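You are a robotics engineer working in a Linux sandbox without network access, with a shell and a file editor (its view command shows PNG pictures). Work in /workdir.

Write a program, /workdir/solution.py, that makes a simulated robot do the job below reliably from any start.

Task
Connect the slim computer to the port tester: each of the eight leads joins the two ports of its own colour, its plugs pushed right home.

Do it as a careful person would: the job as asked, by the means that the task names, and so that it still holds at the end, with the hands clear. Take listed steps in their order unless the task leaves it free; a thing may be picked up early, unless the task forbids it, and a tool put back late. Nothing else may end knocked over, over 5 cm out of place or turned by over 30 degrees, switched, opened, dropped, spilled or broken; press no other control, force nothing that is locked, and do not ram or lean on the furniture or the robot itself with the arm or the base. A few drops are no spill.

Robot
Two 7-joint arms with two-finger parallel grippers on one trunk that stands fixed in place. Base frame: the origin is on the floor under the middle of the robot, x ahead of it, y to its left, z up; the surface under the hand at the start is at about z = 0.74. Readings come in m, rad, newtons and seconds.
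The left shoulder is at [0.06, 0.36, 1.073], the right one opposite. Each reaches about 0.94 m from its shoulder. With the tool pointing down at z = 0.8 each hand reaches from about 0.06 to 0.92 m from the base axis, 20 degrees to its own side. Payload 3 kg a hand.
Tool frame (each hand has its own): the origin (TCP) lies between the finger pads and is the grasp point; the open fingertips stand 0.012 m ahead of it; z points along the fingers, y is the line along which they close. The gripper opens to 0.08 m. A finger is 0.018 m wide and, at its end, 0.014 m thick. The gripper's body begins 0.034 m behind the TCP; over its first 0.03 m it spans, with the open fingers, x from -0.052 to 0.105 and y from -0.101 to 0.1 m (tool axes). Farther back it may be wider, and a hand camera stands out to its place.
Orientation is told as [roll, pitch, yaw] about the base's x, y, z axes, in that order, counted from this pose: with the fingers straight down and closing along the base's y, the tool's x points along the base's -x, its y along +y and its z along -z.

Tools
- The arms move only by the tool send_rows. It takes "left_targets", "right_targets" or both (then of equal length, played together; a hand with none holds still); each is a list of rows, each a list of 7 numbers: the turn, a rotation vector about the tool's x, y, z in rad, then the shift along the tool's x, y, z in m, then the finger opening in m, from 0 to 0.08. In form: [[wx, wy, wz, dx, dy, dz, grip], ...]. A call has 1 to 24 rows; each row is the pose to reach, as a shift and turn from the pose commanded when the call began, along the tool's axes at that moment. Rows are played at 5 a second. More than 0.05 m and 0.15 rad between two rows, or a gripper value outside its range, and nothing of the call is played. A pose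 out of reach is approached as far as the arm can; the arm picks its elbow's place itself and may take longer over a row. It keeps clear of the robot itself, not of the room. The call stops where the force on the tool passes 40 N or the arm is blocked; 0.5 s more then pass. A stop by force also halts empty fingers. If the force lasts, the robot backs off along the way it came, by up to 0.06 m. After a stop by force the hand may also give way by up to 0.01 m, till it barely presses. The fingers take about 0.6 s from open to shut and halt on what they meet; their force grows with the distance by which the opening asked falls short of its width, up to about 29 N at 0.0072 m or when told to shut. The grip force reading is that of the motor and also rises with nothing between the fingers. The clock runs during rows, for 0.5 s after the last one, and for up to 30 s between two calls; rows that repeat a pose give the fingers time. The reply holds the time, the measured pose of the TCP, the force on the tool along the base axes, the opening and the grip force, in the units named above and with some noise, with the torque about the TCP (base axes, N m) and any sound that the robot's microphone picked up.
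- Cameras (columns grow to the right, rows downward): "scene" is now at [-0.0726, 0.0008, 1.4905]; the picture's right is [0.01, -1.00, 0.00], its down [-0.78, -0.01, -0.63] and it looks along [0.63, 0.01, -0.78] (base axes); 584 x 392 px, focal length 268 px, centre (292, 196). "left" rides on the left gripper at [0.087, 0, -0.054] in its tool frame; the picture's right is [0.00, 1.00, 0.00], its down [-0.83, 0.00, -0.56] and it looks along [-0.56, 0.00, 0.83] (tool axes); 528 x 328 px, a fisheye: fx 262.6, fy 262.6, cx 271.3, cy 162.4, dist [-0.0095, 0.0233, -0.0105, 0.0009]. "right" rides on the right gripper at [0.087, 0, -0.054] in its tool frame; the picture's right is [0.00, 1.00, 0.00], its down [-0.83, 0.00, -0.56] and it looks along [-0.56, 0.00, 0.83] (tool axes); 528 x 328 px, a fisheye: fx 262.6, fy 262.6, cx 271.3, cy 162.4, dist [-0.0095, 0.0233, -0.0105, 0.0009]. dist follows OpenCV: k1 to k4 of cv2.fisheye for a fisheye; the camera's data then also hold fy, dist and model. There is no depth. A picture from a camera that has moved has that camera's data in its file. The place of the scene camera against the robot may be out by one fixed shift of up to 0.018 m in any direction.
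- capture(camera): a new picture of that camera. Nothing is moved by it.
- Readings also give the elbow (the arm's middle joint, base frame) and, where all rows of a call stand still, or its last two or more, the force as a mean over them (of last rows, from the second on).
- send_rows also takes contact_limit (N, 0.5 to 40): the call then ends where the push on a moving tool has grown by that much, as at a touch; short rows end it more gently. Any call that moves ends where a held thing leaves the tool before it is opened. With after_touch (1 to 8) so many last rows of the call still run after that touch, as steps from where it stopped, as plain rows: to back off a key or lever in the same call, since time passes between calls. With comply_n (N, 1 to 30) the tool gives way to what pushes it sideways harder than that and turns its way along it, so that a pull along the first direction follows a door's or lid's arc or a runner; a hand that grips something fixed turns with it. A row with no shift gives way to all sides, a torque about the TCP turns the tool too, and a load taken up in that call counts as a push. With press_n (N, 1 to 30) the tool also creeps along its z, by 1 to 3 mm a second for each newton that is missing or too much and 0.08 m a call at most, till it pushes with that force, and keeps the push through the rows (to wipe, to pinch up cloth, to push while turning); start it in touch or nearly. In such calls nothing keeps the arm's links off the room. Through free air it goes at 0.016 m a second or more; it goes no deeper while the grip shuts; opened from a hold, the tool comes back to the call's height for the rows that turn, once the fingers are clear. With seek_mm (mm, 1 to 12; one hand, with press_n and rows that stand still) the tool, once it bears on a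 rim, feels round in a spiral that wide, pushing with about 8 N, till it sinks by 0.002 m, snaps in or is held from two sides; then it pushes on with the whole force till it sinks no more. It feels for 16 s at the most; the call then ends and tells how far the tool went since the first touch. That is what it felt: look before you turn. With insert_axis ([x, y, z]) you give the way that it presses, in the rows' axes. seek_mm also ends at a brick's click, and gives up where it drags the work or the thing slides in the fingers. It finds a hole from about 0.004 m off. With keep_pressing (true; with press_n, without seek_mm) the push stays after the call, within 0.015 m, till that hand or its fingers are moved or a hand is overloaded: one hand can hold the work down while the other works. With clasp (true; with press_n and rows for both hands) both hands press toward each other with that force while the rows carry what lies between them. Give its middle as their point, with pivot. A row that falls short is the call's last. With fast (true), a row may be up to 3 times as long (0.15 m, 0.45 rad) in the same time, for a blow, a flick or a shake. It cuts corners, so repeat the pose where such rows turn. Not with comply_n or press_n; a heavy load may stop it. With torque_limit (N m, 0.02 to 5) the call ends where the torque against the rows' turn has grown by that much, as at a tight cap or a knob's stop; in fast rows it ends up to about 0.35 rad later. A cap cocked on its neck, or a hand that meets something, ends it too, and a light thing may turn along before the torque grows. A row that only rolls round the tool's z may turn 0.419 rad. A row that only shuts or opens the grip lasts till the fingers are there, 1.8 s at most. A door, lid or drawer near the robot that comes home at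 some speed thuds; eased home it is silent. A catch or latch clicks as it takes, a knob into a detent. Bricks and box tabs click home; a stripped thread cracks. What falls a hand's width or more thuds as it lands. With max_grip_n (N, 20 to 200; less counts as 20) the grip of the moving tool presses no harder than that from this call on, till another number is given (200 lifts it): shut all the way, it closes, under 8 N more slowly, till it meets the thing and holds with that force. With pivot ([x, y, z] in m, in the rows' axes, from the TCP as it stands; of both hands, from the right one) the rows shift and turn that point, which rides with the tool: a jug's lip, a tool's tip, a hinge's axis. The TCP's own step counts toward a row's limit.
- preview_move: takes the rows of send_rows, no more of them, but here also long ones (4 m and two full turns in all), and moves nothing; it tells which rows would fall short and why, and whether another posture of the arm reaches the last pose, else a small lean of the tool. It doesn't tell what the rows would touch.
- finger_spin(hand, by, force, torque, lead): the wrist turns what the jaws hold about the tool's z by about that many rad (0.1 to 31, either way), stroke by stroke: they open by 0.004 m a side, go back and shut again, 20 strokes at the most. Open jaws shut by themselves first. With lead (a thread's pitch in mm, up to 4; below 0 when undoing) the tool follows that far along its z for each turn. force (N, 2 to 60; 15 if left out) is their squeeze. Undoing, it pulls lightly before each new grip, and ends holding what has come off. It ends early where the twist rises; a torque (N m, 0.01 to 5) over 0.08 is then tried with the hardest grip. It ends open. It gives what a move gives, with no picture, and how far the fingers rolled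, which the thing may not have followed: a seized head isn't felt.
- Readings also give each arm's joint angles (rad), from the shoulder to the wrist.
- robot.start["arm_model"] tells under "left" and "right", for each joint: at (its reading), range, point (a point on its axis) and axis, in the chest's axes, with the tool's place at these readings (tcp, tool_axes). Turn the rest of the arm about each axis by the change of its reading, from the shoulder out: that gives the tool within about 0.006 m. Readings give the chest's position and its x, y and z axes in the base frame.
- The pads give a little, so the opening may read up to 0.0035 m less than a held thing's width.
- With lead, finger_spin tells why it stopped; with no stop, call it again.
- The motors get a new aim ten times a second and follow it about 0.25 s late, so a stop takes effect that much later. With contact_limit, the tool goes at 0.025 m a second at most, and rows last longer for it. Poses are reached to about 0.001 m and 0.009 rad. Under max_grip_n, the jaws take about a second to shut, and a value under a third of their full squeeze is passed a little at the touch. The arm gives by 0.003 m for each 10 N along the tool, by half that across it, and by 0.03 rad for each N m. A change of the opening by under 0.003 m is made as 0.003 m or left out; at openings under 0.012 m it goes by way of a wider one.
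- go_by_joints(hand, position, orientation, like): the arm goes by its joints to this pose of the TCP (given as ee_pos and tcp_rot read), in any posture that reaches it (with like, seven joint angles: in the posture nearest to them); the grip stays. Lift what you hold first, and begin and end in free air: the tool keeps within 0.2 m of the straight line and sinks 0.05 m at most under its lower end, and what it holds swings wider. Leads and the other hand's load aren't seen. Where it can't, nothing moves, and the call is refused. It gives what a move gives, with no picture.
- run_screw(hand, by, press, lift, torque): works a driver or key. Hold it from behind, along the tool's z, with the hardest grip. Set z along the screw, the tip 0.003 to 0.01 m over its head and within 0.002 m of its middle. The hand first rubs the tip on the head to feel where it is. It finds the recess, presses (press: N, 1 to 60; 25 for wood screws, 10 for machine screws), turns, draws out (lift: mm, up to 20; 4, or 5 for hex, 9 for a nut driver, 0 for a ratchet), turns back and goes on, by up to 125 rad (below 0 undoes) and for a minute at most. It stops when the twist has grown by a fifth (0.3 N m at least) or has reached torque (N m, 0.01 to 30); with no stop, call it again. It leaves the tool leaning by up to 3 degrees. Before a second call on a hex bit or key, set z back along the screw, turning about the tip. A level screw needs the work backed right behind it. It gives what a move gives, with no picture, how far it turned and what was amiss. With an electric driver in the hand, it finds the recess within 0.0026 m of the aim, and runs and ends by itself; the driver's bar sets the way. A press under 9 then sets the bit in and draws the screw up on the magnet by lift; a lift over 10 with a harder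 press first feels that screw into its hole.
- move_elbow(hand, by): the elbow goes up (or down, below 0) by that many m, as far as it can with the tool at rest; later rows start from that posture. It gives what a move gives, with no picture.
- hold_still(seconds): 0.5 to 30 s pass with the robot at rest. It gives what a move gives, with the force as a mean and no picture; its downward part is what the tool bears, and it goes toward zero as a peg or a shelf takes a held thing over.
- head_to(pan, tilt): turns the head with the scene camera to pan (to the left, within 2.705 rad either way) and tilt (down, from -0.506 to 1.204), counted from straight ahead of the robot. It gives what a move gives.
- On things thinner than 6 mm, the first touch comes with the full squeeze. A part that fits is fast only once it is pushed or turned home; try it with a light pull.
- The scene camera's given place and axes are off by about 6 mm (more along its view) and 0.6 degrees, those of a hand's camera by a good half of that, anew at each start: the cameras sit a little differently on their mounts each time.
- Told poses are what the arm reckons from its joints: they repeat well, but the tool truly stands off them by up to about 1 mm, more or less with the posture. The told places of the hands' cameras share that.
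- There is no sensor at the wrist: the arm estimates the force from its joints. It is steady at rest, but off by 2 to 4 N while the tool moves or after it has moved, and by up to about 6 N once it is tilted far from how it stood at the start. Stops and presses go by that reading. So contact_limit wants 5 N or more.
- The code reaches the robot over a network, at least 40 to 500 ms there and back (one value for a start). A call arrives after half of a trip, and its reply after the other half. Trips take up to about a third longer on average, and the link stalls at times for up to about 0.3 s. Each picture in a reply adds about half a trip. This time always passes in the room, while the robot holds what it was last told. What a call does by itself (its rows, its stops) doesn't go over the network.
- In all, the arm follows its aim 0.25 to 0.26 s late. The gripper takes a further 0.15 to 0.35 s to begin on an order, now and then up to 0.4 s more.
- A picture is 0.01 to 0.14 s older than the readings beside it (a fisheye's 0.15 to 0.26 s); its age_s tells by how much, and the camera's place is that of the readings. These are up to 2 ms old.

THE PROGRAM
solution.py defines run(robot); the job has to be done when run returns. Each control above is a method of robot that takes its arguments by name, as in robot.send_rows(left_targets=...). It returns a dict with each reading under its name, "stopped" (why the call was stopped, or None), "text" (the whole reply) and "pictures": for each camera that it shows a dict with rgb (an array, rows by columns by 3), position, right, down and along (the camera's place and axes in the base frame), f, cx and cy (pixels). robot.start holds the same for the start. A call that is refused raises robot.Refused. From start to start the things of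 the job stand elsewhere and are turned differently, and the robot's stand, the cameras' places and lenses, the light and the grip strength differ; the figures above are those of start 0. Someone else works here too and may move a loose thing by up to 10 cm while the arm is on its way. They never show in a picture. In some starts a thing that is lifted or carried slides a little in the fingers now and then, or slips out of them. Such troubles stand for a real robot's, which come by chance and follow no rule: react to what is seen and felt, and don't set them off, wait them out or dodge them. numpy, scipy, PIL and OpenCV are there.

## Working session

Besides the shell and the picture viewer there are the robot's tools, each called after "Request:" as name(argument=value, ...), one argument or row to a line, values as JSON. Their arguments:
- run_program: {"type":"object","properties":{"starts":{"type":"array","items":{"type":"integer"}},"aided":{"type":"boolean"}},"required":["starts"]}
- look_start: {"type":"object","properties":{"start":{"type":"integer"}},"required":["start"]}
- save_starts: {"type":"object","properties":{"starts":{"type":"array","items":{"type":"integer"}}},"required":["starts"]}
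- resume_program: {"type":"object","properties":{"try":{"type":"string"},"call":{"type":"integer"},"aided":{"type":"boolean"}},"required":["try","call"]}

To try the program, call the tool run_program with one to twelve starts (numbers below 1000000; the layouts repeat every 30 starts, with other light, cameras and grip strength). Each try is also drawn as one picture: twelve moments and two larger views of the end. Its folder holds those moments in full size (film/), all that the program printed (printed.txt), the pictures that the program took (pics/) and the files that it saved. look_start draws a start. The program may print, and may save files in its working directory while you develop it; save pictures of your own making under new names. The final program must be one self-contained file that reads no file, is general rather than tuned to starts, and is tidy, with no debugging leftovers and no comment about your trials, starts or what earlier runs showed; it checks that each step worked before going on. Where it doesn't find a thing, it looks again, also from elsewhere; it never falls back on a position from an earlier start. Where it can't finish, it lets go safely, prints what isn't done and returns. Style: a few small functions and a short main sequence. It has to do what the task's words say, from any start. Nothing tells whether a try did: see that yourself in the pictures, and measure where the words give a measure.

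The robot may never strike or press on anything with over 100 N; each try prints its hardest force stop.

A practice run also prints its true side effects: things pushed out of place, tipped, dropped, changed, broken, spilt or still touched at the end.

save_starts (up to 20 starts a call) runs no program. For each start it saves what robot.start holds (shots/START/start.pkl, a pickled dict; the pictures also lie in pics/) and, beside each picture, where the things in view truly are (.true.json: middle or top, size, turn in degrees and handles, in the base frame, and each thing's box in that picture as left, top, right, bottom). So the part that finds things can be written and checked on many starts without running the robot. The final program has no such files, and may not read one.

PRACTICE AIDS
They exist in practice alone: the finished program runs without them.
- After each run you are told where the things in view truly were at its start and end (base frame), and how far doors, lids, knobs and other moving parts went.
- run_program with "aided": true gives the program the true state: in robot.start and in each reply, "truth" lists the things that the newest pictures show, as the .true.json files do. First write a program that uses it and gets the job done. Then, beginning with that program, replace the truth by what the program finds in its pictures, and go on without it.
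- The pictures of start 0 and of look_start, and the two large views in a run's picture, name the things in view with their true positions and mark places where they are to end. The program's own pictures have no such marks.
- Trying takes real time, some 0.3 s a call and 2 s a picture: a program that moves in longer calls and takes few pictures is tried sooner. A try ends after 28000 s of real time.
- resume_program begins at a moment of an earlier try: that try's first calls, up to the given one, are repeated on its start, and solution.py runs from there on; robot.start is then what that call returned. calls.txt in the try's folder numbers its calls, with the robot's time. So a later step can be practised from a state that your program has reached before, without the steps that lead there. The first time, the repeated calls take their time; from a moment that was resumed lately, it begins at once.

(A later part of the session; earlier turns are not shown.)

View /workdir/tmp/a.png

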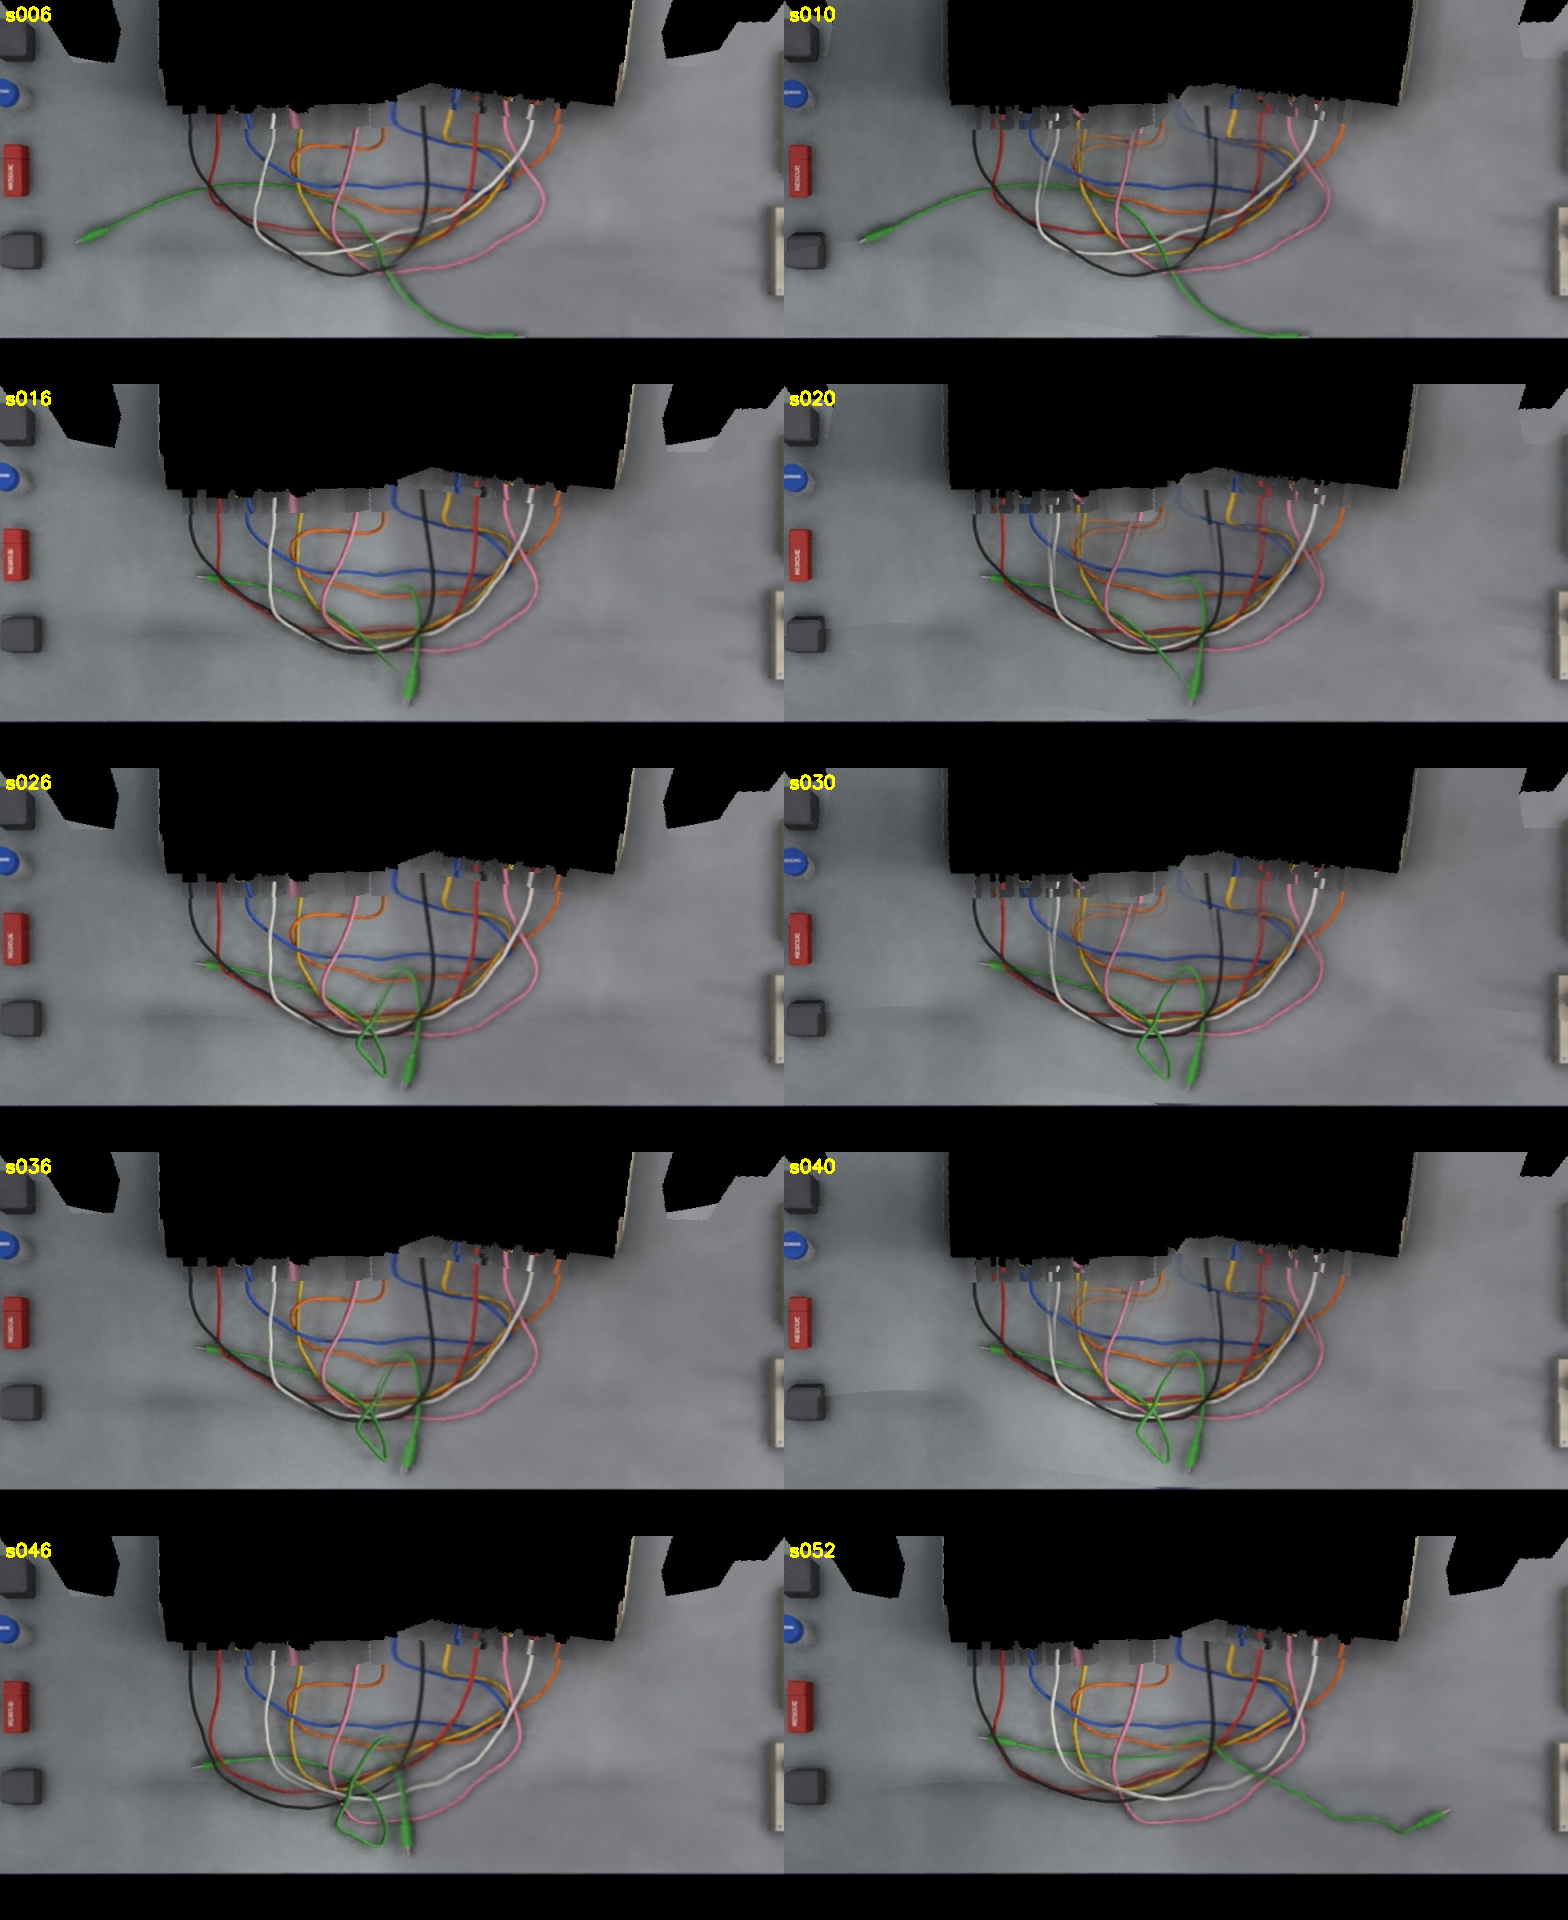

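```bash
cd /workdir/dev; wc -l p*.py; cat final.sh; cat p1_core.py p2_box.py
```

```text
  179 p1_core.py
  114 p2_box.py
  230 p3_plug.py
  233 p4_hand.py
  110 p5_look.py
  165 p6_ways.py
  317 p7_handle.py
  184 p8_main.py
   13 plans.py
 1545 total
#!/bin/bash
cd /workdir
dev/mk.sh e7
grep -v '# dbg$' tmp/lib.py > solution.py
python3 -m py_compile solution.py; python3 -m pyflakes solution.py 2>/dev/null; grep -n -E "note\(|dbg|SCENES|checkpoint|dump_plan" solution.py; wc -l solution.py
"""Join a computer and a port tester with eight colour-coded leads.

Lengths are in metres and poses are 4 x 4 matrices in the base frame. A box's frame lies in
the middle of its row of ports, x into the box and z up. A plug's frame lies on its shoulder
(where the body meets the metal tip), x toward the tip: when it is home, it is the port's frame.
"""
from collections import Counter, namedtuple
from contextlib import suppress

import cv2
import numpy as np
from scipy.ndimage import gaussian_filter1d, percentile_filter
from scipy.optimize import linear_sum_assignment
from scipy.sparse.csgraph import dijkstra
from scipy.spatial import cKDTree
from scipy.spatial.transform import Rotation

TABLE, ROOM = 0.74, 0.44
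PORT_HEIGHT, PORT_PITCH = 0.042, 0.03
BOX_WIDTH, BOX_DEPTH, TOP = 0.266, 0.16, 0.0301
PATCH_SIDE, PATCH_LOW, PATCH_HIGH, TAG_NEAR, TAG_FAR = 0.0136, -0.014, 0.023, 0.0032, 0.0223
RELIEF_WIDTH, CABLE, LEAD, SAG, TAUT = 0.006, 0.004, 0.56, 1.1e-4, 7
FINGER_THICK, FINGER_WIDE, FINGER_TIP, OPEN = 0.014, 0.018, 0.012, 0.08

Kind = namedtuple("Kind", "tint width height body tip round")
KINDS = {
    "black": Kind((0.34, 0.33, 0.33), 0.012, 0.012, 0.030, 0.010, True),
    "red": Kind((1.34, 0.42, 0.38), 0.020, 0.011, 0.028, 0.009, False),
    "blue": Kind((0.38, 0.63, 1.23), 0.016, 0.009, 0.028, 0.009, False),
    "white": Kind((1.55, 1.49, 1.41), 0.016, 0.009, 0.028, 0.009, False),
    "yellow": Kind((1.62, 1.32, 0.31), 0.015, 0.013, 0.026, 0.014, False),
    "green": Kind((0.58, 1.16, 0.52), 0.010, 0.010, 0.026, 0.014, True),
    "pink": Kind((1.52, 0.98, 1.14), 0.010, 0.010, 0.026, 0.014, True),
    "orange": Kind((1.53, 0.80, 0.32), 0.010, 0.010, 0.026, 0.014, True),
}
COLOURS = list(KINDS)
FINGERS_DOWN = np.diag([-1.0, 1.0, -1.0, 1.0])


# ---------------------------------------------------------------- geometry

def pose(x=0.0, y=0.0, z=0.0, roll=0.0, pitch=0.0, yaw=0.0):
    m = np.eye(4)
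    m[:3, :3] = Rotation.from_euler("xyz", [roll, pitch, yaw]).as_matrix()
    m[:3, 3] = x, y, z
    return m


def twist(change):
    """The pose of a shift (three numbers) and a rotation vector (three more)."""
    m = np.eye(4)
    m[:3, :3] = cv2.Rodrigues(np.array(change[3:], float))[0]
    m[:3, 3] = change[:3]
    return m


def between(a, b):
    """The shift and rotation vector that lead from pose a to pose b, in a's axes."""
    m = np.linalg.inv(a) @ b
    return np.r_[m[:3, 3], Rotation.from_matrix(m[:3, :3]).as_rotvec()]


def place(frame, points):
    return np.asarray(points, float) @ frame[:3, :3].T + frame[:3, 3]


def local(frame, points):
    return (np.asarray(points, float) - frame[:3, 3]) @ frame[:3, :3]


def angles(frame):
    return Rotation.from_matrix(frame[:3, :3]).as_euler("xyz")


def heading(frame):
    return np.arctan2(frame[1, 0], frame[0, 0])


def level(frame):
    return pose(*frame[:3, 3], yaw=heading(frame))


def raised(frame, height):
    return pose(z=height) @ frame


def apart(a, b):
    """The distance of two frames along the table."""
    return np.linalg.norm(a[:2, 3] - b[:2, 3])


def grid(xs, ys, zs):
    return np.stack(np.meshgrid(xs, ys, zs, indexing="ij"), -1).reshape(-1, 3)


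def solve(misfit, spread, start=None, rounds=4):
    """Robust least squares for parameters that are expected within +-spread of zero."""
    spread = np.asarray(spread, float)
    x = np.zeros(len(spread)) if start is None else start / spread
    for _ in range(rounds):
        r = misfit(x * spread)
        slope = np.stack([(misfit((x + e) * spread) - r) * 1e3 for e in np.eye(len(x)) * 1e-3], 1)
        weighted = slope / (1 + (r / 2) ** 2)[:, None]
        x = x - np.linalg.solve(slope.T @ weighted + np.eye(len(x)), weighted.T @ r + x)
    return x * spread


# ---------------------------------------------------------------- pictures

class View:
    """A hand camera's picture; `mount` corrects the told place of the camera."""

    def __init__(self, picture, mount):
        self.lens = picture
        self.rgb = picture["rgb"].astype(np.float32)
        axes = np.array([picture["right"], picture["down"], picture["along"]]).T
        self.told = pose(*picture["position"])
        self.told[:3, :3] = Rotation.from_matrix(axes).as_matrix()
        self.frame = self.told @ twist(mount)
        self.hidden = np.zeros(self.rgb.shape[:2], np.uint8)

    def project(self, points):
        p, k = local(self.frame, points), self.lens["dist"]
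        r = np.hypot(p[..., 0], p[..., 1]) + 1e-12
        t = np.arctan2(r, p[..., 2])
        gain = t * np.polyval([k[3], k[2], k[1], k[0], 1], t * t) / r
        focal, centre = [self.lens["f"], self.lens["fy"]], [self.lens["cx"], self.lens["cy"]]
        return p[..., :2] * gain[..., None] * focal + centre

    def shows(self, pixels):
        height, width = self.rgb.shape[:2]
        u, v = pixels[..., 0], pixels[..., 1]
        inside_lens = np.hypot(u - self.lens["cx"], v - self.lens["cy"]) < 1.03 * self.lens["f"]
        return inside_lens & (u > 2) & (u < width - 3) & (v > 2) & (v < height - 3)

    def hide(self, frame, xs, ys, zs):
        """Mark what a cuboid covers."""
        for low, high in zip(ys[:-1], ys[1:]):
            corners = self.project(place(frame, grid(xs, [low, high], zs)))
            cv2.fillConvexPoly(self.hidden, cv2.convexHull(np.int32(np.round(corners))), 1)

    def sample(self, pixels):
        rows = pixels.reshape(len(pixels), -1, 2).astype(np.float32)
        return cv2.remap(self.rgb, rows, None, cv2.INTER_CUBIC).reshape(*pixels.shape[:-1], 3)

    def colour_at(self, points):
        return self.sample(self.project(points))


def ramp(value, zero, one):
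    return np.clip((value - zero) / (one - zero), 0, 1)


def chroma(rgb):
    """Hue and saturation as the angle and length of a complex number."""
    return np.asarray(rgb, np.float32) @ np.exp(2j * np.pi / 3 * np.arange(3)).astype(np.complex64)


def likeness(rgb, grey):
    """How much each pixel looks like each lead's colour, given the table's grey."""
    seen = np.float32(rgb / grey)
    tints = np.array([kind.tint for kind in KINDS.values()], np.float32)
    shade = np.clip(seen.max(-1, keepdims=True) / 0.9, 0.45, 1)
    share = chroma(seen)[..., None] / shade / chroma(tints)
    like = ramp(abs(np.angle(share)), 0.27, 0.14) * ramp(abs(share), 0.15, 0.75)
    white = np.minimum(KINDS["white"].tint[0], 255 / grey[..., 0]).clip(1.08) - 1
    dull = ramp(abs(chroma(seen)) / (seen.mean(-1) + 0.3), 0.22, 0.14)
    like[..., COLOURS.index("white")] = dull * ramp((seen[..., 0] - 1) / white, 0.25, 0.7)
    like[..., COLOURS.index("black")] = dull * ramp(seen.mean(-1), 0.62, 0.42)
    return like.astype(np.float32)


def table_grey(rgb):
    """The commonest dull colour among the given pixels."""
    rgb = rgb.reshape(-1, 3)
    dull = rgb[(np.ptp(rgb, axis=1) < 0.3 * rgb.max(1)) & (rgb.max(1) > 45)]
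    return np.median(dull, 0) if len(dull) else np.full(3, 128, np.float32)


# ---------------------------------------------------------------- the two boxes

SLOTS = np.array([(0, (3.5 - slot) * PORT_PITCH, 0) for slot in range(8)])
ON_PATCH = grid([0], [-0.009, 0.009], [-0.009, 0.008, 0.018])
ON_TAG = grid([0.008, 0.018], [-0.009, 0.009], [TOP])
OFF_PATCH = np.array([(0, 0, -0.02), (0, 0, 0.027), (0.028, 0, TOP)])
LOOSE_BOX, KNOWN_BOX = [3e-3, 3e-3, 3e-3, 5e-3, 5e-3, 0.02], [3e-3, 3e-3, 1e-3, 3e-3, 1e-3, 0.02]
BOX_VIEWS = [(-0.05, 0, 0.13), (-0.03, 0, 0.06), (-0.06, -0.02, 0.07, 0, 0, 0.7), (-0.06, 0.02, 0.07, 0, 0, -0.7),
             (-0.05, 0, 0.09, 0, -0.4), (-0.06, 0, 0.09, 0.45, -0.1), (-0.06, 0, 0.09, -0.45, -0.1)]


def spot_box(view, near, wide=False):
    """The frame of the row of eight coloured patches near a frame, and how many it matched."""
    grey = table_grey(view.rgb[20:200])
    like = np.delete(likeness(view.rgb, grey), COLOURS.index("white"), -1)
    like = cv2.GaussianBlur(like, (0, 0), 1.5)
    marks = SLOTS[:, None] + np.vstack([ON_PATCH, ON_TAG, OFF_PATCH])
    weights = np.r_[np.full(10, 1 / 10), np.full(3, -1 / 5)].astype(np.float32)
    for reach, turn, count in [(0.16, 0.28, 73)] * wide + [(0.016, 0.09, 13), (0.004, 0.02, 7)]:
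        shifts = grid(np.linspace(-reach, reach, count), np.linspace(-reach, reach, count // 2 + 1), [0])
        best = (-np.inf, near)
        for yaw in np.linspace(-turn, turn, 9):
            frame = near @ pose(yaw=yaw)
            pixels = view.project(place(frame, shifts[:, None, None] + marks))
            u, v = (np.where(view.shows(pixels), pixels[..., i] + 0.5, 0).astype(int) for i in (0, 1))
            score = np.einsum("nspc,p->nsc", like[v, u], weights).max(1).sum(1)
            if score.max() > best[0]:
                best = (score.max(), frame @ pose(*shifts[score.argmax()]))
        near = best[1]
    return near, best[0]


def patch_rims():
    """Points on the borders of the patches on a box's face and top, each with its way out, its way along and a point inside."""
    rims = []
    for corner, up, length in ((np.array([0, 0, PATCH_LOW]), np.array([0, 0, 1]), PATCH_HIGH - PATCH_LOW),
                               (np.array([TAG_NEAR, 0, TOP]), np.array([1, 0, 0]), TAG_FAR - TAG_NEAR)):
        left, inside = np.array([0, 1, 0]), corner + up * (length - 0.006)
        for side in (1, -1):
            rims += [(corner + side * PATCH_SIDE * left + at * up, side * left, up, inside) for at in np.arange(0.003, length - 0.002, 0.006)]
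            rims += [(corner + (side > 0) * length * up + at * left, side * up, left, inside) for at in np.linspace(-0.01, 0.01, 5)]
    return (np.array(rims) + SLOTS[:, None, None] * [[1], [0], [0], [1]]).reshape(-1, 4, 3).transpose(1, 0, 2)


def patch_edges(view, box, reach):
    """Points on the patches' borders (box frame), with the pixel and the normal seen for each."""
    points, outward, along, inside = patch_rims()
    rays, pixels = local(box, view.frame[:3, 3]) - points, view.project(place(box, points))
    facing = abs((rays * np.cross(outward, along)).sum(1)) > 0.15 * np.linalg.norm(rays, axis=1)
    along = view.project(place(box, points + 1e-3 * along)) - pixels
    normals = along[:, ::-1] * (1, -1) / np.linalg.norm(along, axis=1, keepdims=True)
    normals *= np.sign(((view.project(place(box, points + 1e-3 * outward)) - pixels) * normals).sum(1))[:, None]
    inside = np.median(view.colour_at(place(box, inside[:, None] + grid([0], [-0.008, 0, 0.008], [0]))), 1)
    steps = np.arange(-reach - 2, reach + 2.1, 0.25)
    profile = view.sample(pixels[:, None] + steps[:, None] * normals[:, None])
    unlike = np.linalg.norm(profile - inside[:, None], axis=2)
    rise = gaussian_filter1d(unlike, 2.5, order=1)
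    leaves_patch = (unlike[:, :-16] < 0.45 * unlike[:, 16:]) & (rise[:, 8:-8] >= np.maximum(rise[:, 7:-9], rise[:, 9:-7]))
    peak = (rise[:, 8:-8] * leaves_patch * np.exp(-(steps[8:-8] / reach) ** 2)).argmax(1) + 8
    before, top, after = (rise[np.arange(len(peak)), peak + i] for i in (-1, 0, 1))
    offset = steps[peak] + 0.125 * (before - after) / np.minimum(before - 2 * top + after, -1e-6)
    good = facing & view.shows(pixels) & (top > 1.2) & leaves_patch.any(1) & (abs(offset) < reach)
    return points[good], (pixels + offset[:, None] * normals)[good], normals[good]


def edge_misfit(view, box, edges):
    points, pixels, normals = edges
    return ((view.project(place(box, points)) - pixels) * normals).sum(1) / 0.25


def fit_box(view, box, spread):
    """The box's frame fitted to one view, and how many edge points bear it out."""
    for reach in (6, 3, 2):
        edges = patch_edges(view, box, reach)
        box = box @ twist(solve(lambda x: edge_misfit(view, box @ twist(x), edges) * 2 / reach, spread))
    return box, int((abs(edge_misfit(view, box, edges)) < 2.5).sum())


def calibrate(views, boxes):
    """The camera's mount and the box's frame that agree with all the views of it."""
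    edges = [patch_edges(view, box, 2) for view, box in zip(views, boxes)]
    guess = pose(*boxes[0][:2, 3], TABLE + PORT_HEIGHT, yaw=heading(boxes[0]))

    def misfit(x):
        for view in views:
            view.frame = view.told @ twist(x[:6])
        return np.concatenate([edge_misfit(v, guess @ twist(x[6:]), e) for v, e in zip(views, edges)])

    x = None
    for noise in (60, 20, 6):
        x = solve(lambda x: misfit(x) / noise, [4e-3, 4e-3, 4e-3] + [7e-3] * 3 + [0.01, 0.01, 3e-3, 0.01, 0.02, 0.05], x)
    return x[:6], guess @ twist(x[6:]), np.median(abs(misfit(x))) * 0.25


def port_likeness(view, box):
    """How much the patches of each port look like each colour."""
    rgb = view.colour_at(place(box, SLOTS[:, None] + np.vstack([ON_PATCH, ON_TAG])))
    return likeness(rgb, table_grey(view.rgb[20:200])).mean(1)


def port_colours(view, box):
    return [COLOURS[i] for i in linear_sum_assignment(-port_likeness(view, box))[1]]


def agreement(view, box, order):
    """How well each port shows its colour, from 0 to 1."""
    return port_likeness(view, box)[range(8), [COLOURS.index(colour) for colour in order]]


def locate_box(view, near, order=None, wide=False):
    """The box's frame and its support, from a rough frame. Colours and edges settle which port is which."""
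    near = spot_box(view, near, wide)[0]
    fits = [fit_box(view, near @ pose(y=slots * PORT_PITCH), LOOSE_BOX) for slots in range(-2, 3)]
    return max(fits, key=lambda fit: agreement(view, fit[0], order or port_colours(view, fit[0])).sum() + fit[1] / 70)
```

```bash
cd /workdir/dev; cat p3_plug.py p4_hand.py
```

```text
# ---------------------------------------------------------------- the leads

Plug = namedtuple("Plug", "colour frame score")
CLEAR = 1.15


class Plan:
    """The table from straight above, each spot from the nearest view: what colour of lead lies where."""

    def __init__(self, views, edge, frame, xs, ys, step):
        self.frame = pose(*frame[:2, 3], TABLE + 0.007, yaw=heading(frame))
        self.step, self.corner = step, np.array([xs[0], ys[0]])
        xs, ys = np.arange(*xs, step), np.arange(*ys, step)
        self.points = place(self.frame, grid(xs, ys, [0])).reshape(len(xs), -1, 3)
        self.on_table = local(edge, self.points)[..., 0] > 0.001
        self.rgb = np.zeros(self.points.shape, np.float32); self.sum = 1e-30  # dbg
        likes = weights = 0
        for like, weight in map(self.redraw, views):
            likes, weights = likes + like * weight[..., None], weights + weight
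        self.seen, self.like = np.float32(weights > 0), likes / (weights + 1e-30)[..., None]
        disc = cv2.getStructuringElement(cv2.MORPH_ELLIPSE, (round(0.007 / step),) * 2)
        self.thick = cv2.morphologyEx(self.like, cv2.MORPH_OPEN, disc)

    def redraw(self, view):
        pixels = view.project(self.points)
        seen = view.shows(pixels) & self.on_table
        u, v = pixels[seen].T.astype(int)
        seen[seen] = view.hidden[v, u] == 0
        rgb = np.clip(view.sample(pixels), 0, 255)
        away = np.linalg.norm(self.points[..., :2] - view.frame[:2, 3], axis=2)
        grey = table_grey(rgb[seen & (away < 0.25)])
        light = np.where(seen & (abs(chroma(rgb / grey)) < 0.06), rgb[..., 0] / grey[0], 1)
        sparse = percentile_filter(light[::8, ::8], 65, 13).clip(0.7, 1.3)
        light = cv2.resize(cv2.blur(sparse, (5, 5)), light.shape[::-1])
        w = (seen * np.exp(-away / 0.015))[..., None]; self.rgb = self.rgb + w * rgb; self.sum = self.sum + w  # dbg
        return likeness(rgb, light[..., None] * grey), np.float32(seen * np.exp(-away / 0.015))

    def cells(self, points):
        return ((local(self.frame, points)[..., 1::-1] - self.corner[::-1]) / self.step).astype(np.float32)

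    def mark(self, plug):
        """Enter a plug's metal tip, which has no colour of its own, among the thick things."""
        kind, outline = KINDS[plug.colour], np.zeros(self.seen.shape, np.uint8)
        corners = place(plug.frame, grid([-0.005, kind.tip], np.array([-0.5, 0.5]) * (kind.width - 0.004), [0]))
        cv2.fillConvexPoly(outline, cv2.convexHull(np.int32(self.cells(corners))), 1)
        self.thick[outline > 0, COLOURS.index(plug.colour)] = 1

    def read(self, layer, points):
        cells = self.cells(points)
        found = cv2.remap(layer, cells.reshape(len(cells), -1, 2), None, cv2.INTER_LINEAR)
        return found.reshape(points.shape[:-1] + layer.shape[2:])

    def foreign(self, layer, colour, points):
        """How much a layer shows of the other colours at these points."""
        return np.delete(self.read(layer, points), COLOURS.index(colour), -1).max(-1)

    def shows(self, plug):
        around = place(plug.frame, grid([-0.025, -0.012, 0.002], [-0.004, 0.004], [0]))
        return self.read(self.seen, around).min() > 0.5


def match_plug(plan, colour, middle):
    """The plug that best explains a thick spot of its colour."""
    kind, layer = KINDS[colour], np.ascontiguousarray(plan.like[..., COLOURS.index(colour)])
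    xs, half = np.linspace(-kind.body / 2 + 0.002, kind.body / 2 - 0.002, 6), kind.width / 2
    body = grid(xs, np.linspace(0.002 - half, half - 0.002, 3), [0])
    flanks = grid(xs, [-half - 0.005, half + 0.005], [0])
    ahead = grid(kind.body / 2 + np.array([0.005, 0.012, 0.019]), [-0.003, 0, 0.003], [0])
    onward = np.array([(kind.body / 2 + far * np.cos(t), far * np.sin(t), 0) for far in (0.018, 0.026) for t in np.linspace(-0.7, 0.7, 11)])
    shoulders = grid(-kind.body / 2 - np.array([0.012, 0.018]), [-0.007, 0.007], [0])
    cable = grid(-kind.body / 2 - np.array([0.008, 0.016, 0.024, 0.032]), [-0.002, 0, 0.002], [0])
    best = Plug(colour, pose(*middle), -1)
    for yaws, reach in ((np.arange(0, 6.28, 0.2), 0.01), (np.linspace(-0.12, 0.12, 9), 0.002)):
        frames = np.array([best.frame @ pose(yaw=yaw) for yaw in yaws])
        shifts = grid(np.linspace(-reach, reach, 9), np.linspace(-0.002, 0.002, 3), [0])

        def found(marks):
            points = np.einsum("fij,spj->fspi", frames[:, :3, :3], shifts[:, None] + marks) + best.frame[:3, 3]
            return plan.read(layer, points)

        trail = found(cable).reshape(len(yaws), -1, 4, 3).max(-1).mean(-1)
        goes_on = found(onward).reshape(len(yaws), -1, 2, 11).max(-1).min(-1)
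        score = (found(body).mean(-1) + 0.5 * trail - found(flanks).mean(-1)
                 - 0.6 * found(ahead).mean(-1) - 0.4 * goes_on - 0.5 * found(shoulders).mean(-1))
        i, j = np.unravel_index(score.argmax(), score.shape)
        best = Plug(colour, frames[i] @ pose(*shifts[j]), float(score[i, j]))
    frame = best.frame @ pose(kind.body / 2)
    frame[2, 3] = TABLE + kind.height / 2
    return best._replace(frame=frame)


def find_plugs(plan, colours):
    plugs, cells = [], round(0.03 / plan.step)
    for colour in colours:
        thick = cv2.GaussianBlur(plan.like[..., COLOURS.index(colour)], (0, 0), 0.004 / plan.step)
        for _ in range(12):
            row, column = np.unravel_index(thick.argmax(), thick.shape)
            if thick[row, column] < 0.45:
                break
            plugs.append(match_plug(plan, colour, plan.points[row, column]))
            cv2.circle(thick, (int(column), int(row)), cells, 0, -1)
    return [plug for plug in plugs if plug.score > 0.6 and plan.shows(plug)]


def trace(plan, colour, start):
    """Points on a lead's cable, and how far along it each lies from a start. Thick stretches only link it; black ones may be shadows."""
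    like, thick = (layer[..., COLOURS.index(colour)] for layer in (plan.like, plan.thick))
    thin = cv2.dilate(thick, np.ones((5, 5)))[::3, ::3] < 0.3
    lead = (cv2.blur(like, (3, 3))[::3, ::3] > 0.3) & (thin | (colour != "black"))
    points = np.vstack([start[:3, 3], plan.points[::3, ::3][lead]])
    tree = cKDTree(points[:, :2])
    along = dijkstra(tree.sparse_distance_matrix(tree, 0.03, output_type="coo_matrix").tocsr(), indices=0)
    cable = np.isfinite(along) & np.r_[True, thin[lead]]
    return points[cable], along[cable]


def cable_of(plan, plug):
    return trace(plan, plug.colour, plug.frame @ pose(-0.04))


def plug_corners(kind):
    """The corners of a plug's body: a cylinder or a cuboid, with bevelled edges."""
    if kind.round:
        ring = np.exp(1j * np.arange(16) * np.pi / 8) * kind.width / 2
        return np.array([(x, at.real, at.imag) for x in (-0.0003, 0.0003 - kind.body) for at in ring])
    half = np.array([kind.body, kind.width, kind.height]) / 2
    signs = grid(*[[-1, 1]] * 3)
    return (signs[:, None] * (half - 0.0012 * (1 - np.eye(3)))).reshape(-1, 3) - (kind.body / 2, 0, 0)


def plug_tone(rgb, grey, colour):
    """A measure of each pixel that is about one higher on a plug's body than beside it."""
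    light = (rgb / grey).mean(-1)
    if colour in ("black", "white"):
        return -1.5 * light.clip(0, 0.8) if colour == "black" else 2 * np.log(light.clip(0.7))
    return likeness(rgb, grey)[..., COLOURS.index(colour)]


def plug_edges(view, plug, reach):
    """Points on the outline of a plug's body (its frame), with the pixel and the normal seen for each."""
    kind = KINDS[plug.colour]
    corners = plug_corners(kind)
    flat = view.project(place(plug.frame, corners))
    ring = cv2.convexHull(np.float32(flat), returnPoints=False)[:, 0]
    ring = np.r_[ring, ring[0]]
    lengths = np.r_[0, np.linalg.norm(np.diff(flat[ring], axis=0), axis=1).cumsum()]
    marks = np.arange(0.5, 64) / 64 * lengths[-1]
    points = np.stack([np.interp(marks, lengths, corners[ring, i]) for i in range(3)], 1)
    along = np.diff(flat[ring], axis=0)[np.searchsorted(lengths, marks) - 1]
    normals = along[:, ::-1] * (1, -1) / np.linalg.norm(along, axis=1, keepdims=True)
    pixels = view.project(place(plug.frame, points))
    normals *= np.sign(((pixels - flat.mean(0)) * normals).sum(1))[:, None]
    steps = np.arange(-reach, reach + 0.1, 0.25)
    profile = view.sample(pixels[:, None] + steps[:, None] * normals[:, None])
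    around = view.colour_at(place(plug.frame, grid(np.linspace(-0.06, 0.03, 12), np.linspace(-0.05, 0.05, 12), [0])))
    fall = np.maximum(-gaussian_filter1d(plug_tone(profile, table_grey(around), plug.colour), 2, order=1, mode="nearest"), 1e-6)
    offset = fall ** 4 @ steps / (fall ** 4).sum(1)
    beside_relief = (points[:, 0] > 0.0013 - kind.body) | (abs(points[:, 1]) > 0.0045)
    good = (fall.max(1) > 0.025) & (abs(offset) < 0.8 * reach) & beside_relief
    return points[good], (pixels + offset[:, None] * normals)[good], normals[good]


def fit_plug(views, plug):
    """The plug, flat or on its edge, fitted to its outline in several views; its score is the share of the outline found."""
    kind = KINDS[plug.colour]
    guesses = [pose(0.002), pose(-0.004)] + [pose(z=(kind.width - kind.height) / 2, roll=np.pi / 2)] * (not kind.round)
    return max((fit_outline(views, plug._replace(frame=plug.frame @ guess)) for guess in guesses), key=lambda fit: fit.score)


def fit_outline(views, plug):
    spread = [3e-3, 3e-3, 2e-3, 1e-4 if KINDS[plug.colour].round else 0.08, 0.06, 0.1, 0.5]
    guess, change = plug.frame, np.zeros(7)
    for reach in (8, 6, 4, 3):
        edges = [plug_edges(view, plug, reach) for view in views]

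        def misfit(x):
            return np.concatenate([edge_misfit(v, guess @ twist(x[:6]), e) + 4 * (x[6] - 0.45) for v, e in zip(views, edges)]) / reach

        change = solve(misfit, spread, change, rounds=3)
        found = (abs(misfit(change)) < 1.5).sum() / 64 / len(views)
        plug = Plug(plug.colour, guess @ twist(change[:6]), found - 0.1 * abs(change[6]))
    return plug


def front_edge(view, plug):
    """How much higher a held plug's front edge is seen than expected, its slope, and how far it is from straight."""
    kind = KINDS[plug.colour]
    across, heights = np.linspace(-1, 1, 15) * (kind.width / 2 - 0.003), np.arange(-0.007, 0.007, 0.0001)
    crown = np.sqrt(kind.width ** 2 / 4 - across ** 2) if kind.round else np.full(15, kind.height / 2)
    points = grid([-0.0003 if kind.round else -0.0012], across, heights).reshape(15, -1, 3) + crown[:, None, None] * (0, 0, 1)
    rgb = view.colour_at(place(plug.frame, points))
    if plug.colour in ("black", "white"):
        unlike = np.linalg.norm(rgb - np.median(rgb[5:10, 20:45], (0, 1)), axis=2)
    else:
        unlike = -(chroma(rgb) / chroma(kind.tint)).real
    rise = gaussian_filter1d(unlike, 3, order=1).clip(1e-6)
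    typical = np.median(rise, 0)
    first = np.argmax(typical > 0.4 * typical.max())
    height = heights[first + typical[first:first + 8].argmax()]
    weight = (rise * np.exp(-((heights - height) / 0.0012) ** 2)) ** 4
    found = weight @ heights / weight.sum(1)
    line = solve(lambda x: (x[0] + x[1] * across - found) / 6e-5, [0.005, 0.3], np.array([height, 0]), rounds=8)
    return *line, np.median(abs(line[0] + line[1] * across - found))


def plug_at_port(view, port, colour):
    """How far a plug's front and rear stand out from where they belong, and its strain relief to the left; None if it is gone."""
    kind, outs, asides = KINDS[colour], np.arange(-0.002, 0.012, 0.0002), np.linspace(-0.014, 0.014, 57)
    across = np.linspace(-1, 1, 11) * (kind.width / 2 - 0.001)
    grey = table_grey(view.colour_at(place(port, grid(np.linspace(-0.1, -0.01, 10), np.linspace(-0.05, 0.05, 10), [-PORT_HEIGHT]))))

    def seen(behind, across):
        return view.colour_at(place(port, grid(-behind, across, [kind.height / 2 - 0.002]))).reshape(len(behind), -1, 3)

    def rise(behind):
        return gaussian_filter1d(plug_tone(seen(behind, across), grey, colour).mean(1), 2, order=1, mode="nearest")

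    if likeness(seen(np.arange(0.012, 0.026, 0.001), across), grey)[..., COLOURS.index(colour)].mean() < 0.35:
        return None
    gap = min(outs[rise(outs).argmax()], outs[rise(outs + kind.body).argmin()])
    relief = likeness(seen(gap + kind.body + np.linspace(0.004, 0.01, 5), asides), grey)[..., COLOURS.index(colour)].mean(0)
    return gap, asides[gaussian_filter1d(relief, 5, mode="constant").argmax()]


def on_edge(plug):
    return abs(plug.frame[2, 1]) > 0.7


def standing_height(plug):
    return KINDS[plug.colour].width if on_edge(plug) else KINDS[plug.colour].height
# ---------------------------------------------------------------- the hands

ARM, WRIST, POSTURE = 0.716, (0.088, 0.207), [-0.7, -0.3, 0.8, 2.3, 0.35, 0.9, -0.3]
HULL = np.vstack([grid(np.linspace(-0.016, 0.016, 5), np.linspace(-0.095, 0.095, 19), [0.033]),
                  grid(np.linspace(-0.025, 0.025, 7), np.linspace(-0.103, 0.103, 19), [0.052]),
                  grid(np.linspace(-0.032, 0.032, 7), np.linspace(-0.103, 0.103, 19), [0.075]),
                  grid([-0.07, -0.05, 0.03, 0.054], [-0.024, 0, 0.024], [0.044]),
                  np.linspace((-0.088, -0.026, 0.044), (-0.108, -0.026, 0.062), 5),
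                  np.linspace((-0.088, 0.026, 0.044), (-0.108, 0.026, 0.062), 5),
                  grid([-0.01, 0.01], [-0.027, 0.027], [-0.012, 0.005]), grid([-0.01, 0.01], [-0.04, 0.04], [0.02])])


class Stuck(Exception):
    """The job cannot go on."""


class Hand:
    """One arm with its camera and its box. Its frame has x ahead of the camera and z up the hand."""

    def __init__(self, robot, side):
        self.robot, self.side, self.out = robot, side, 1 if side == "left" else -1
        self.shoulder = pose(*np.add(robot.start["chest position"], robot.start["arm_model"][side]["point"][0]))
        self.other = self.box = self.first_box = self.edge = None
        self.mount, self.order, self.home = np.zeros(6), [], set()
        self.grip, self.lead, self.held, self.pinned = OPEN, None, None, None
        self.heard, self.tries, self.tried, self.lies = set(), Counter(), [], {}
        self.read(robot.start)
        self.aim, self.yaw, self.stopped = self.tool, heading(self.tool), False

    def read(self, reply):
        self.tool = pose(*reply[f"{self.side}_ee_pos"], *reply[f"{self.side}_tcp_rot"])
        self.force = np.array(reply[f"{self.side}_wrist_force"])
        self.width, self.joints = reply[f"{self.side}_width"], np.array(reply[f"{self.side}_joint angles"])
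        self.listen(reply)

    def listen(self, reply):
        """A plug snaps as it goes home and pops as it comes out."""
        sounds = "".join(line for line in reply["text"].splitlines() if line.startswith("heard"))
        self.heard.update(sound for sound in ("snap", "pop") if sound in sounds)

    def bearing(self, frame):
        """The direction from the shoulder to a pose."""
        ahead, aside = frame[:2, 3] - self.shoulder[:2, 3]
        return np.arctan2(aside, ahead)

    def reaches(self, frame, margin=0.005):
        """Whether the arm is long enough for a pose, going by where its wrist would be."""
        x, y, z = local(frame, self.shoulder[:3, 3])
        return np.hypot(np.hypot(x, y) - WRIST[0], z - WRIST[1]) < ARM - margin

    def leaning(self, frame):
        """The pose, leaning toward the shoulder as far as it must to be within reach."""
        pivot = pose(*frame[:3, 3], yaw=self.bearing(frame))
        leaned = (pivot @ pose(pitch=-lean) @ np.linalg.inv(pivot) @ frame for lean in np.arange(0, 0.6, 0.02))
        return next((option for option in leaned if self.reaches(option, 0)), frame)

    def numbers(self, frame, last_yaw=0.0):
        """A pose as six numbers, with the yaw counted so that the wrist gets there from the last one."""
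        roll, pitch, yaw = angles(frame)
        yaws = yaw + 2 * np.pi * np.arange(-1, 2)
        strain = np.maximum(abs(self.out * (yaws - self.bearing(frame)) + 0.6) - 2.9, 0)
        return np.array([*frame[:3, 3], roll, pitch, yaws[np.argmin(abs(yaws - last_yaw) + 12 * strain)]])

    def rows(self, frames):
        changes = [between(self.aim @ FINGERS_DOWN, frame @ FINGERS_DOWN) for frame in frames]
        return [[*map(float, change[3:]), *map(float, change[:3]), float(self.grip)] for change in changes]

    def played(self, frames, reply):
        """Take in the reply to these poses; tell whether the hand went all the way."""
        self.read(reply)
        short = "out of reach" in reply["text"] and np.linalg.norm(between(frames[-1], self.tool)) > 0.003
        self.stopped = bool(reply["stopped"])
        self.aim = self.tool if self.stopped or short else frames[-1]
        self.yaw = np.unwrap([self.yaw, *map(heading, frames), heading(self.aim)])[-1]
        return not (self.stopped or short)

    def go(self, *frames, **how):
        return move({self: frames}, **how)

    def reach(self, goal):
        """Go to a pose in free air and take out what the arm misses it by."""
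        arrived = self.go(goal, step=0.02, rest=1)
        miss = between(self.aim, self.tool)
        if arrived and (np.linalg.norm(miss[:3]) > 0.0009 or np.linalg.norm(miss[3:]) > 0.012):
            self.aim = self.aim @ twist(0.7 * miss)
            arrived = self.go(goal, rest=1)
        return arrived

        self.grip = opening
        return self.go(self.aim, rest=3)

    def above(self, height):
        """The present pose, at least so high over the table."""
        return raised(self.aim, max(TABLE + height - self.aim[2, 3], 0))

    def look(self):
        reply = self.robot.capture(camera=self.side)
        self.listen(reply)
        view = View(reply["pictures"][self.side], self.mount)
        for side in (1, -1):
            span = side * (self.width / 2 + np.array([-0.002, FINGER_THICK + 0.003]))
            view.hide(self.tool, [-0.011, 0.011], span, [-FINGER_TIP - 0.002, 0.01])
            view.hide(self.tool, [-0.011, 0.011], span + side * 0.012, [0.006, 0.04])
        return view

    def port(self, colour):
        return self.box @ pose(*SLOTS[self.order.index(colour)])

    def lead_end(self, colour):
        """Where the cable of a lead ends on this hand's side, as last known."""
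        if self.held:
            return self.aim @ pose(-0.02)
        if colour in self.home:
            return self.port(colour) @ pose(-0.06)
        return self.lies.get(colour, self.box @ pose(-0.2)) @ pose(-0.04)

    def pins(self, colour):
        """Whether a lead is under one of the boxes, or has an end where no hand can get at it."""
        return colour in (self.pinned, self.other.pinned)

    def pull(self):
        """How hard the lead in hand may be drawn: least when its other end is home, more when it has snagged before."""
        if self.lead in self.other.home:
            return TAUT
        return min(TAUT + 2 * self.tries[self.lead, "snag"], 2 * TAUT) if self.home or self.other.home else 3 * TAUT

    def middle(self):
        """The frame on the table between the two boxes' faces."""
        return pose(*(self.box[:2, 3] + self.other.box[:2, 3]) / 2, TABLE, yaw=0 if self.edge is None else heading(self.edge))

    def off_shoulder(self, frame, least=0.28):
        """The pose, moved ahead if the arm cannot fold that far."""
        ahead, aside = frame[:2, 3] - self.shoulder[:2, 3]
        return pose(max(np.sqrt(max(least ** 2 - aside ** 2, 0)) - ahead, 0)) @ frame

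    def fits(self, frame, margin=0.0):
        """Whether the hand can stand at a pose, clear of the boxes, their plugs and the things at the sides."""
        hull = place(frame, HULL)
        for hand in (self, self.other):
            x, y, z = local(hand.box, hull).T
            if ((x > -0.002 - margin) & (x < BOX_DEPTH) & (abs(y) < BOX_WIDTH / 2 + 0.003 + margin) & (z < TOP + 0.003)).any():
                return False
            for colour in hand.home:
                aside = abs(y - SLOTS[hand.order.index(colour), 1])
                if ((x > -0.034 - margin) & (x < 0) & (aside < 0.016 + margin) & (z < KINDS[colour].height / 2 + 0.001)).any():
                    return False
        within = abs(local(self.middle(), hull)[:, 1]).max() < ROOM + 0.04 - margin
        return within and apart(frame, self.shoulder) > 0.225 + margin and self.reaches(frame, 0)


def move(routes, step=0.045, rest=0, **limits):
    """Take each hand through its poses, all in step; tell whether they got there."""
    hands = list(routes)
    tracks = {hand: [np.r_[hand.aim[:3, 3], angles(hand.aim)[:2], hand.yaw]] for hand in hands}
    for goals in zip(*routes.values()):
        legs = {hand: hand.numbers(hand.leaning(goal), tracks[hand][-1][5]) - tracks[hand][-1] for hand, goal in zip(hands, goals)}
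        count = max(int(max(np.linalg.norm(leg[:3]) / step, abs(leg[3:]).sum() / 0.14)) + 1 for leg in legs.values())
        for hand, leg in legs.items():
            tracks[hand] += [tracks[hand][-1] + leg * (i + 1) / count for i in range(count)]
    tracks = {hand: [pose(*at) for at in track[1:] + track[-1:] * rest] for hand, track in tracks.items()}
    for first in range(0, len(tracks[hands[0]]), 22):
        parts = {hand: track[first:first + 22] for hand, track in tracks.items()}
        reply = hands[0].robot.send_rows(**{f"{h.side}_targets": h.rows(part) for h, part in parts.items()}, **limits)
        if not all([hand.played(part, reply) for hand, part in parts.items()]):
            return False
    return True


def haul(routes, step=0.02):
    """Move with a lead in tow; if it goes taut, stop and give it some slack."""
    starts = {hand: hand.aim for hand in routes}
    if move(routes, step, contact_limit=max(hand.pull() for hand in routes)):
        return True
    for hand in routes:
        hand.tries[hand.lead, "snag"] += 1
    note("TAUT", *[x for h in routes for x in (h.side, h.numbers(starts[h])[:3].round(3), h.numbers(h.aim).round(3), h.force)])  # dbg
    for h in routes: h.look()  # dbg
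    move({hand: [pose(*0.25 * (start - hand.aim)[:3, 3]) @ hand.aim] for hand, start in starts.items()}, step=0.02)
    return False


def parking_spot(hand):
    return pose(0.48, hand.out * 0.5, TABLE + 0.28)


def park(*hands):
    """Take the hands out of the way, and the arms back to their usual posture."""
    move({hand: [hand.above(0.2), parking_spot(hand)] for hand in hands}, step=0.04)
    for hand in hands:
        if abs(hand.joints - POSTURE).max() > 0.9:
            with suppress(hand.robot.Refused):
                position = parking_spot(hand)[:3, 3].tolist()
                hand.read(hand.robot.go_by_joints(hand=hand.side, position=position, orientation=[0, 0, 0], like=POSTURE))
                hand.aim, hand.yaw = hand.tool, heading(hand.tool)


def box_looks(hand):
    return [pose(x, hand.out * y, TABLE + 0.26) for x, y in ((0.55, 0.16), (0.62, 0.1), (0.48, 0.22), (0.66, 0.2))]


def study_box(hand, first_look):
    """Find the hand's box, read its colours and calibrate the camera on it."""
    hand.go(first_look, rest=2)
    box, score = spot_box(hand.look(), pose(*first_look[:2, 3] + (0.12, 0), TABLE + PORT_HEIGHT), wide=True)
    if score < 3 or hand.out * box[1, 3] < 0:
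        return False
    views, boxes, order = [], [], None
    for stand in BOX_VIEWS:
        hand.go(level(box) @ pose(*stand), rest=2)
        views.append(hand.look())
        boxes.append(locate_box(views[-1], boxes[0] if boxes else box, order)[0])
        box = pose(*boxes[0][:2, 3], TABLE + PORT_HEIGHT, yaw=heading(boxes[0]))
        order = port_colours(views[0], boxes[0])
    hand.go(hand.above(0.2))
    mount, box, error = calibrate(views, boxes)
    note(hand.side, round(score, 1), "".join(c[:3] for c in order), np.round(mount * 1000, 1), hand.numbers(box), round(error, 2), np.max([agreement(v, box, order) for v in views], 0).round(1))  # dbg
    if error < 0.45 and agreement(views[0], box, order).mean() > 0.6 and abs(box[2, 3] - TABLE - PORT_HEIGHT) < 0.016:
        hand.mount, hand.box, hand.first_box, hand.order = mount, box, box, order
    return hand.box is not None


def follow_box(hand, view):
    """Bring the box's frame up to date, searching ever wider; tell whether the view shows the box."""
    box, support = fit_box(view, hand.box, KNOWN_BOX)
    for yaw, enough in ((0, 115), (0.55, 55), (-0.55, 55)):
        if support < enough or agreement(view, box, hand.order).mean() < 0.3:
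            box, support = locate_box(view, hand.box @ pose(yaw=yaw), hand.order, wide=True)
    note("box", hand.side, support, np.round(between(hand.box, box) * 1000, 1), round(float(agreement(view, box, hand.order).mean()), 2))  # dbg
    if support < 55 or agreement(view, box, hand.order).mean() < 0.3:
        return False
    hand.box = box
    return True
```

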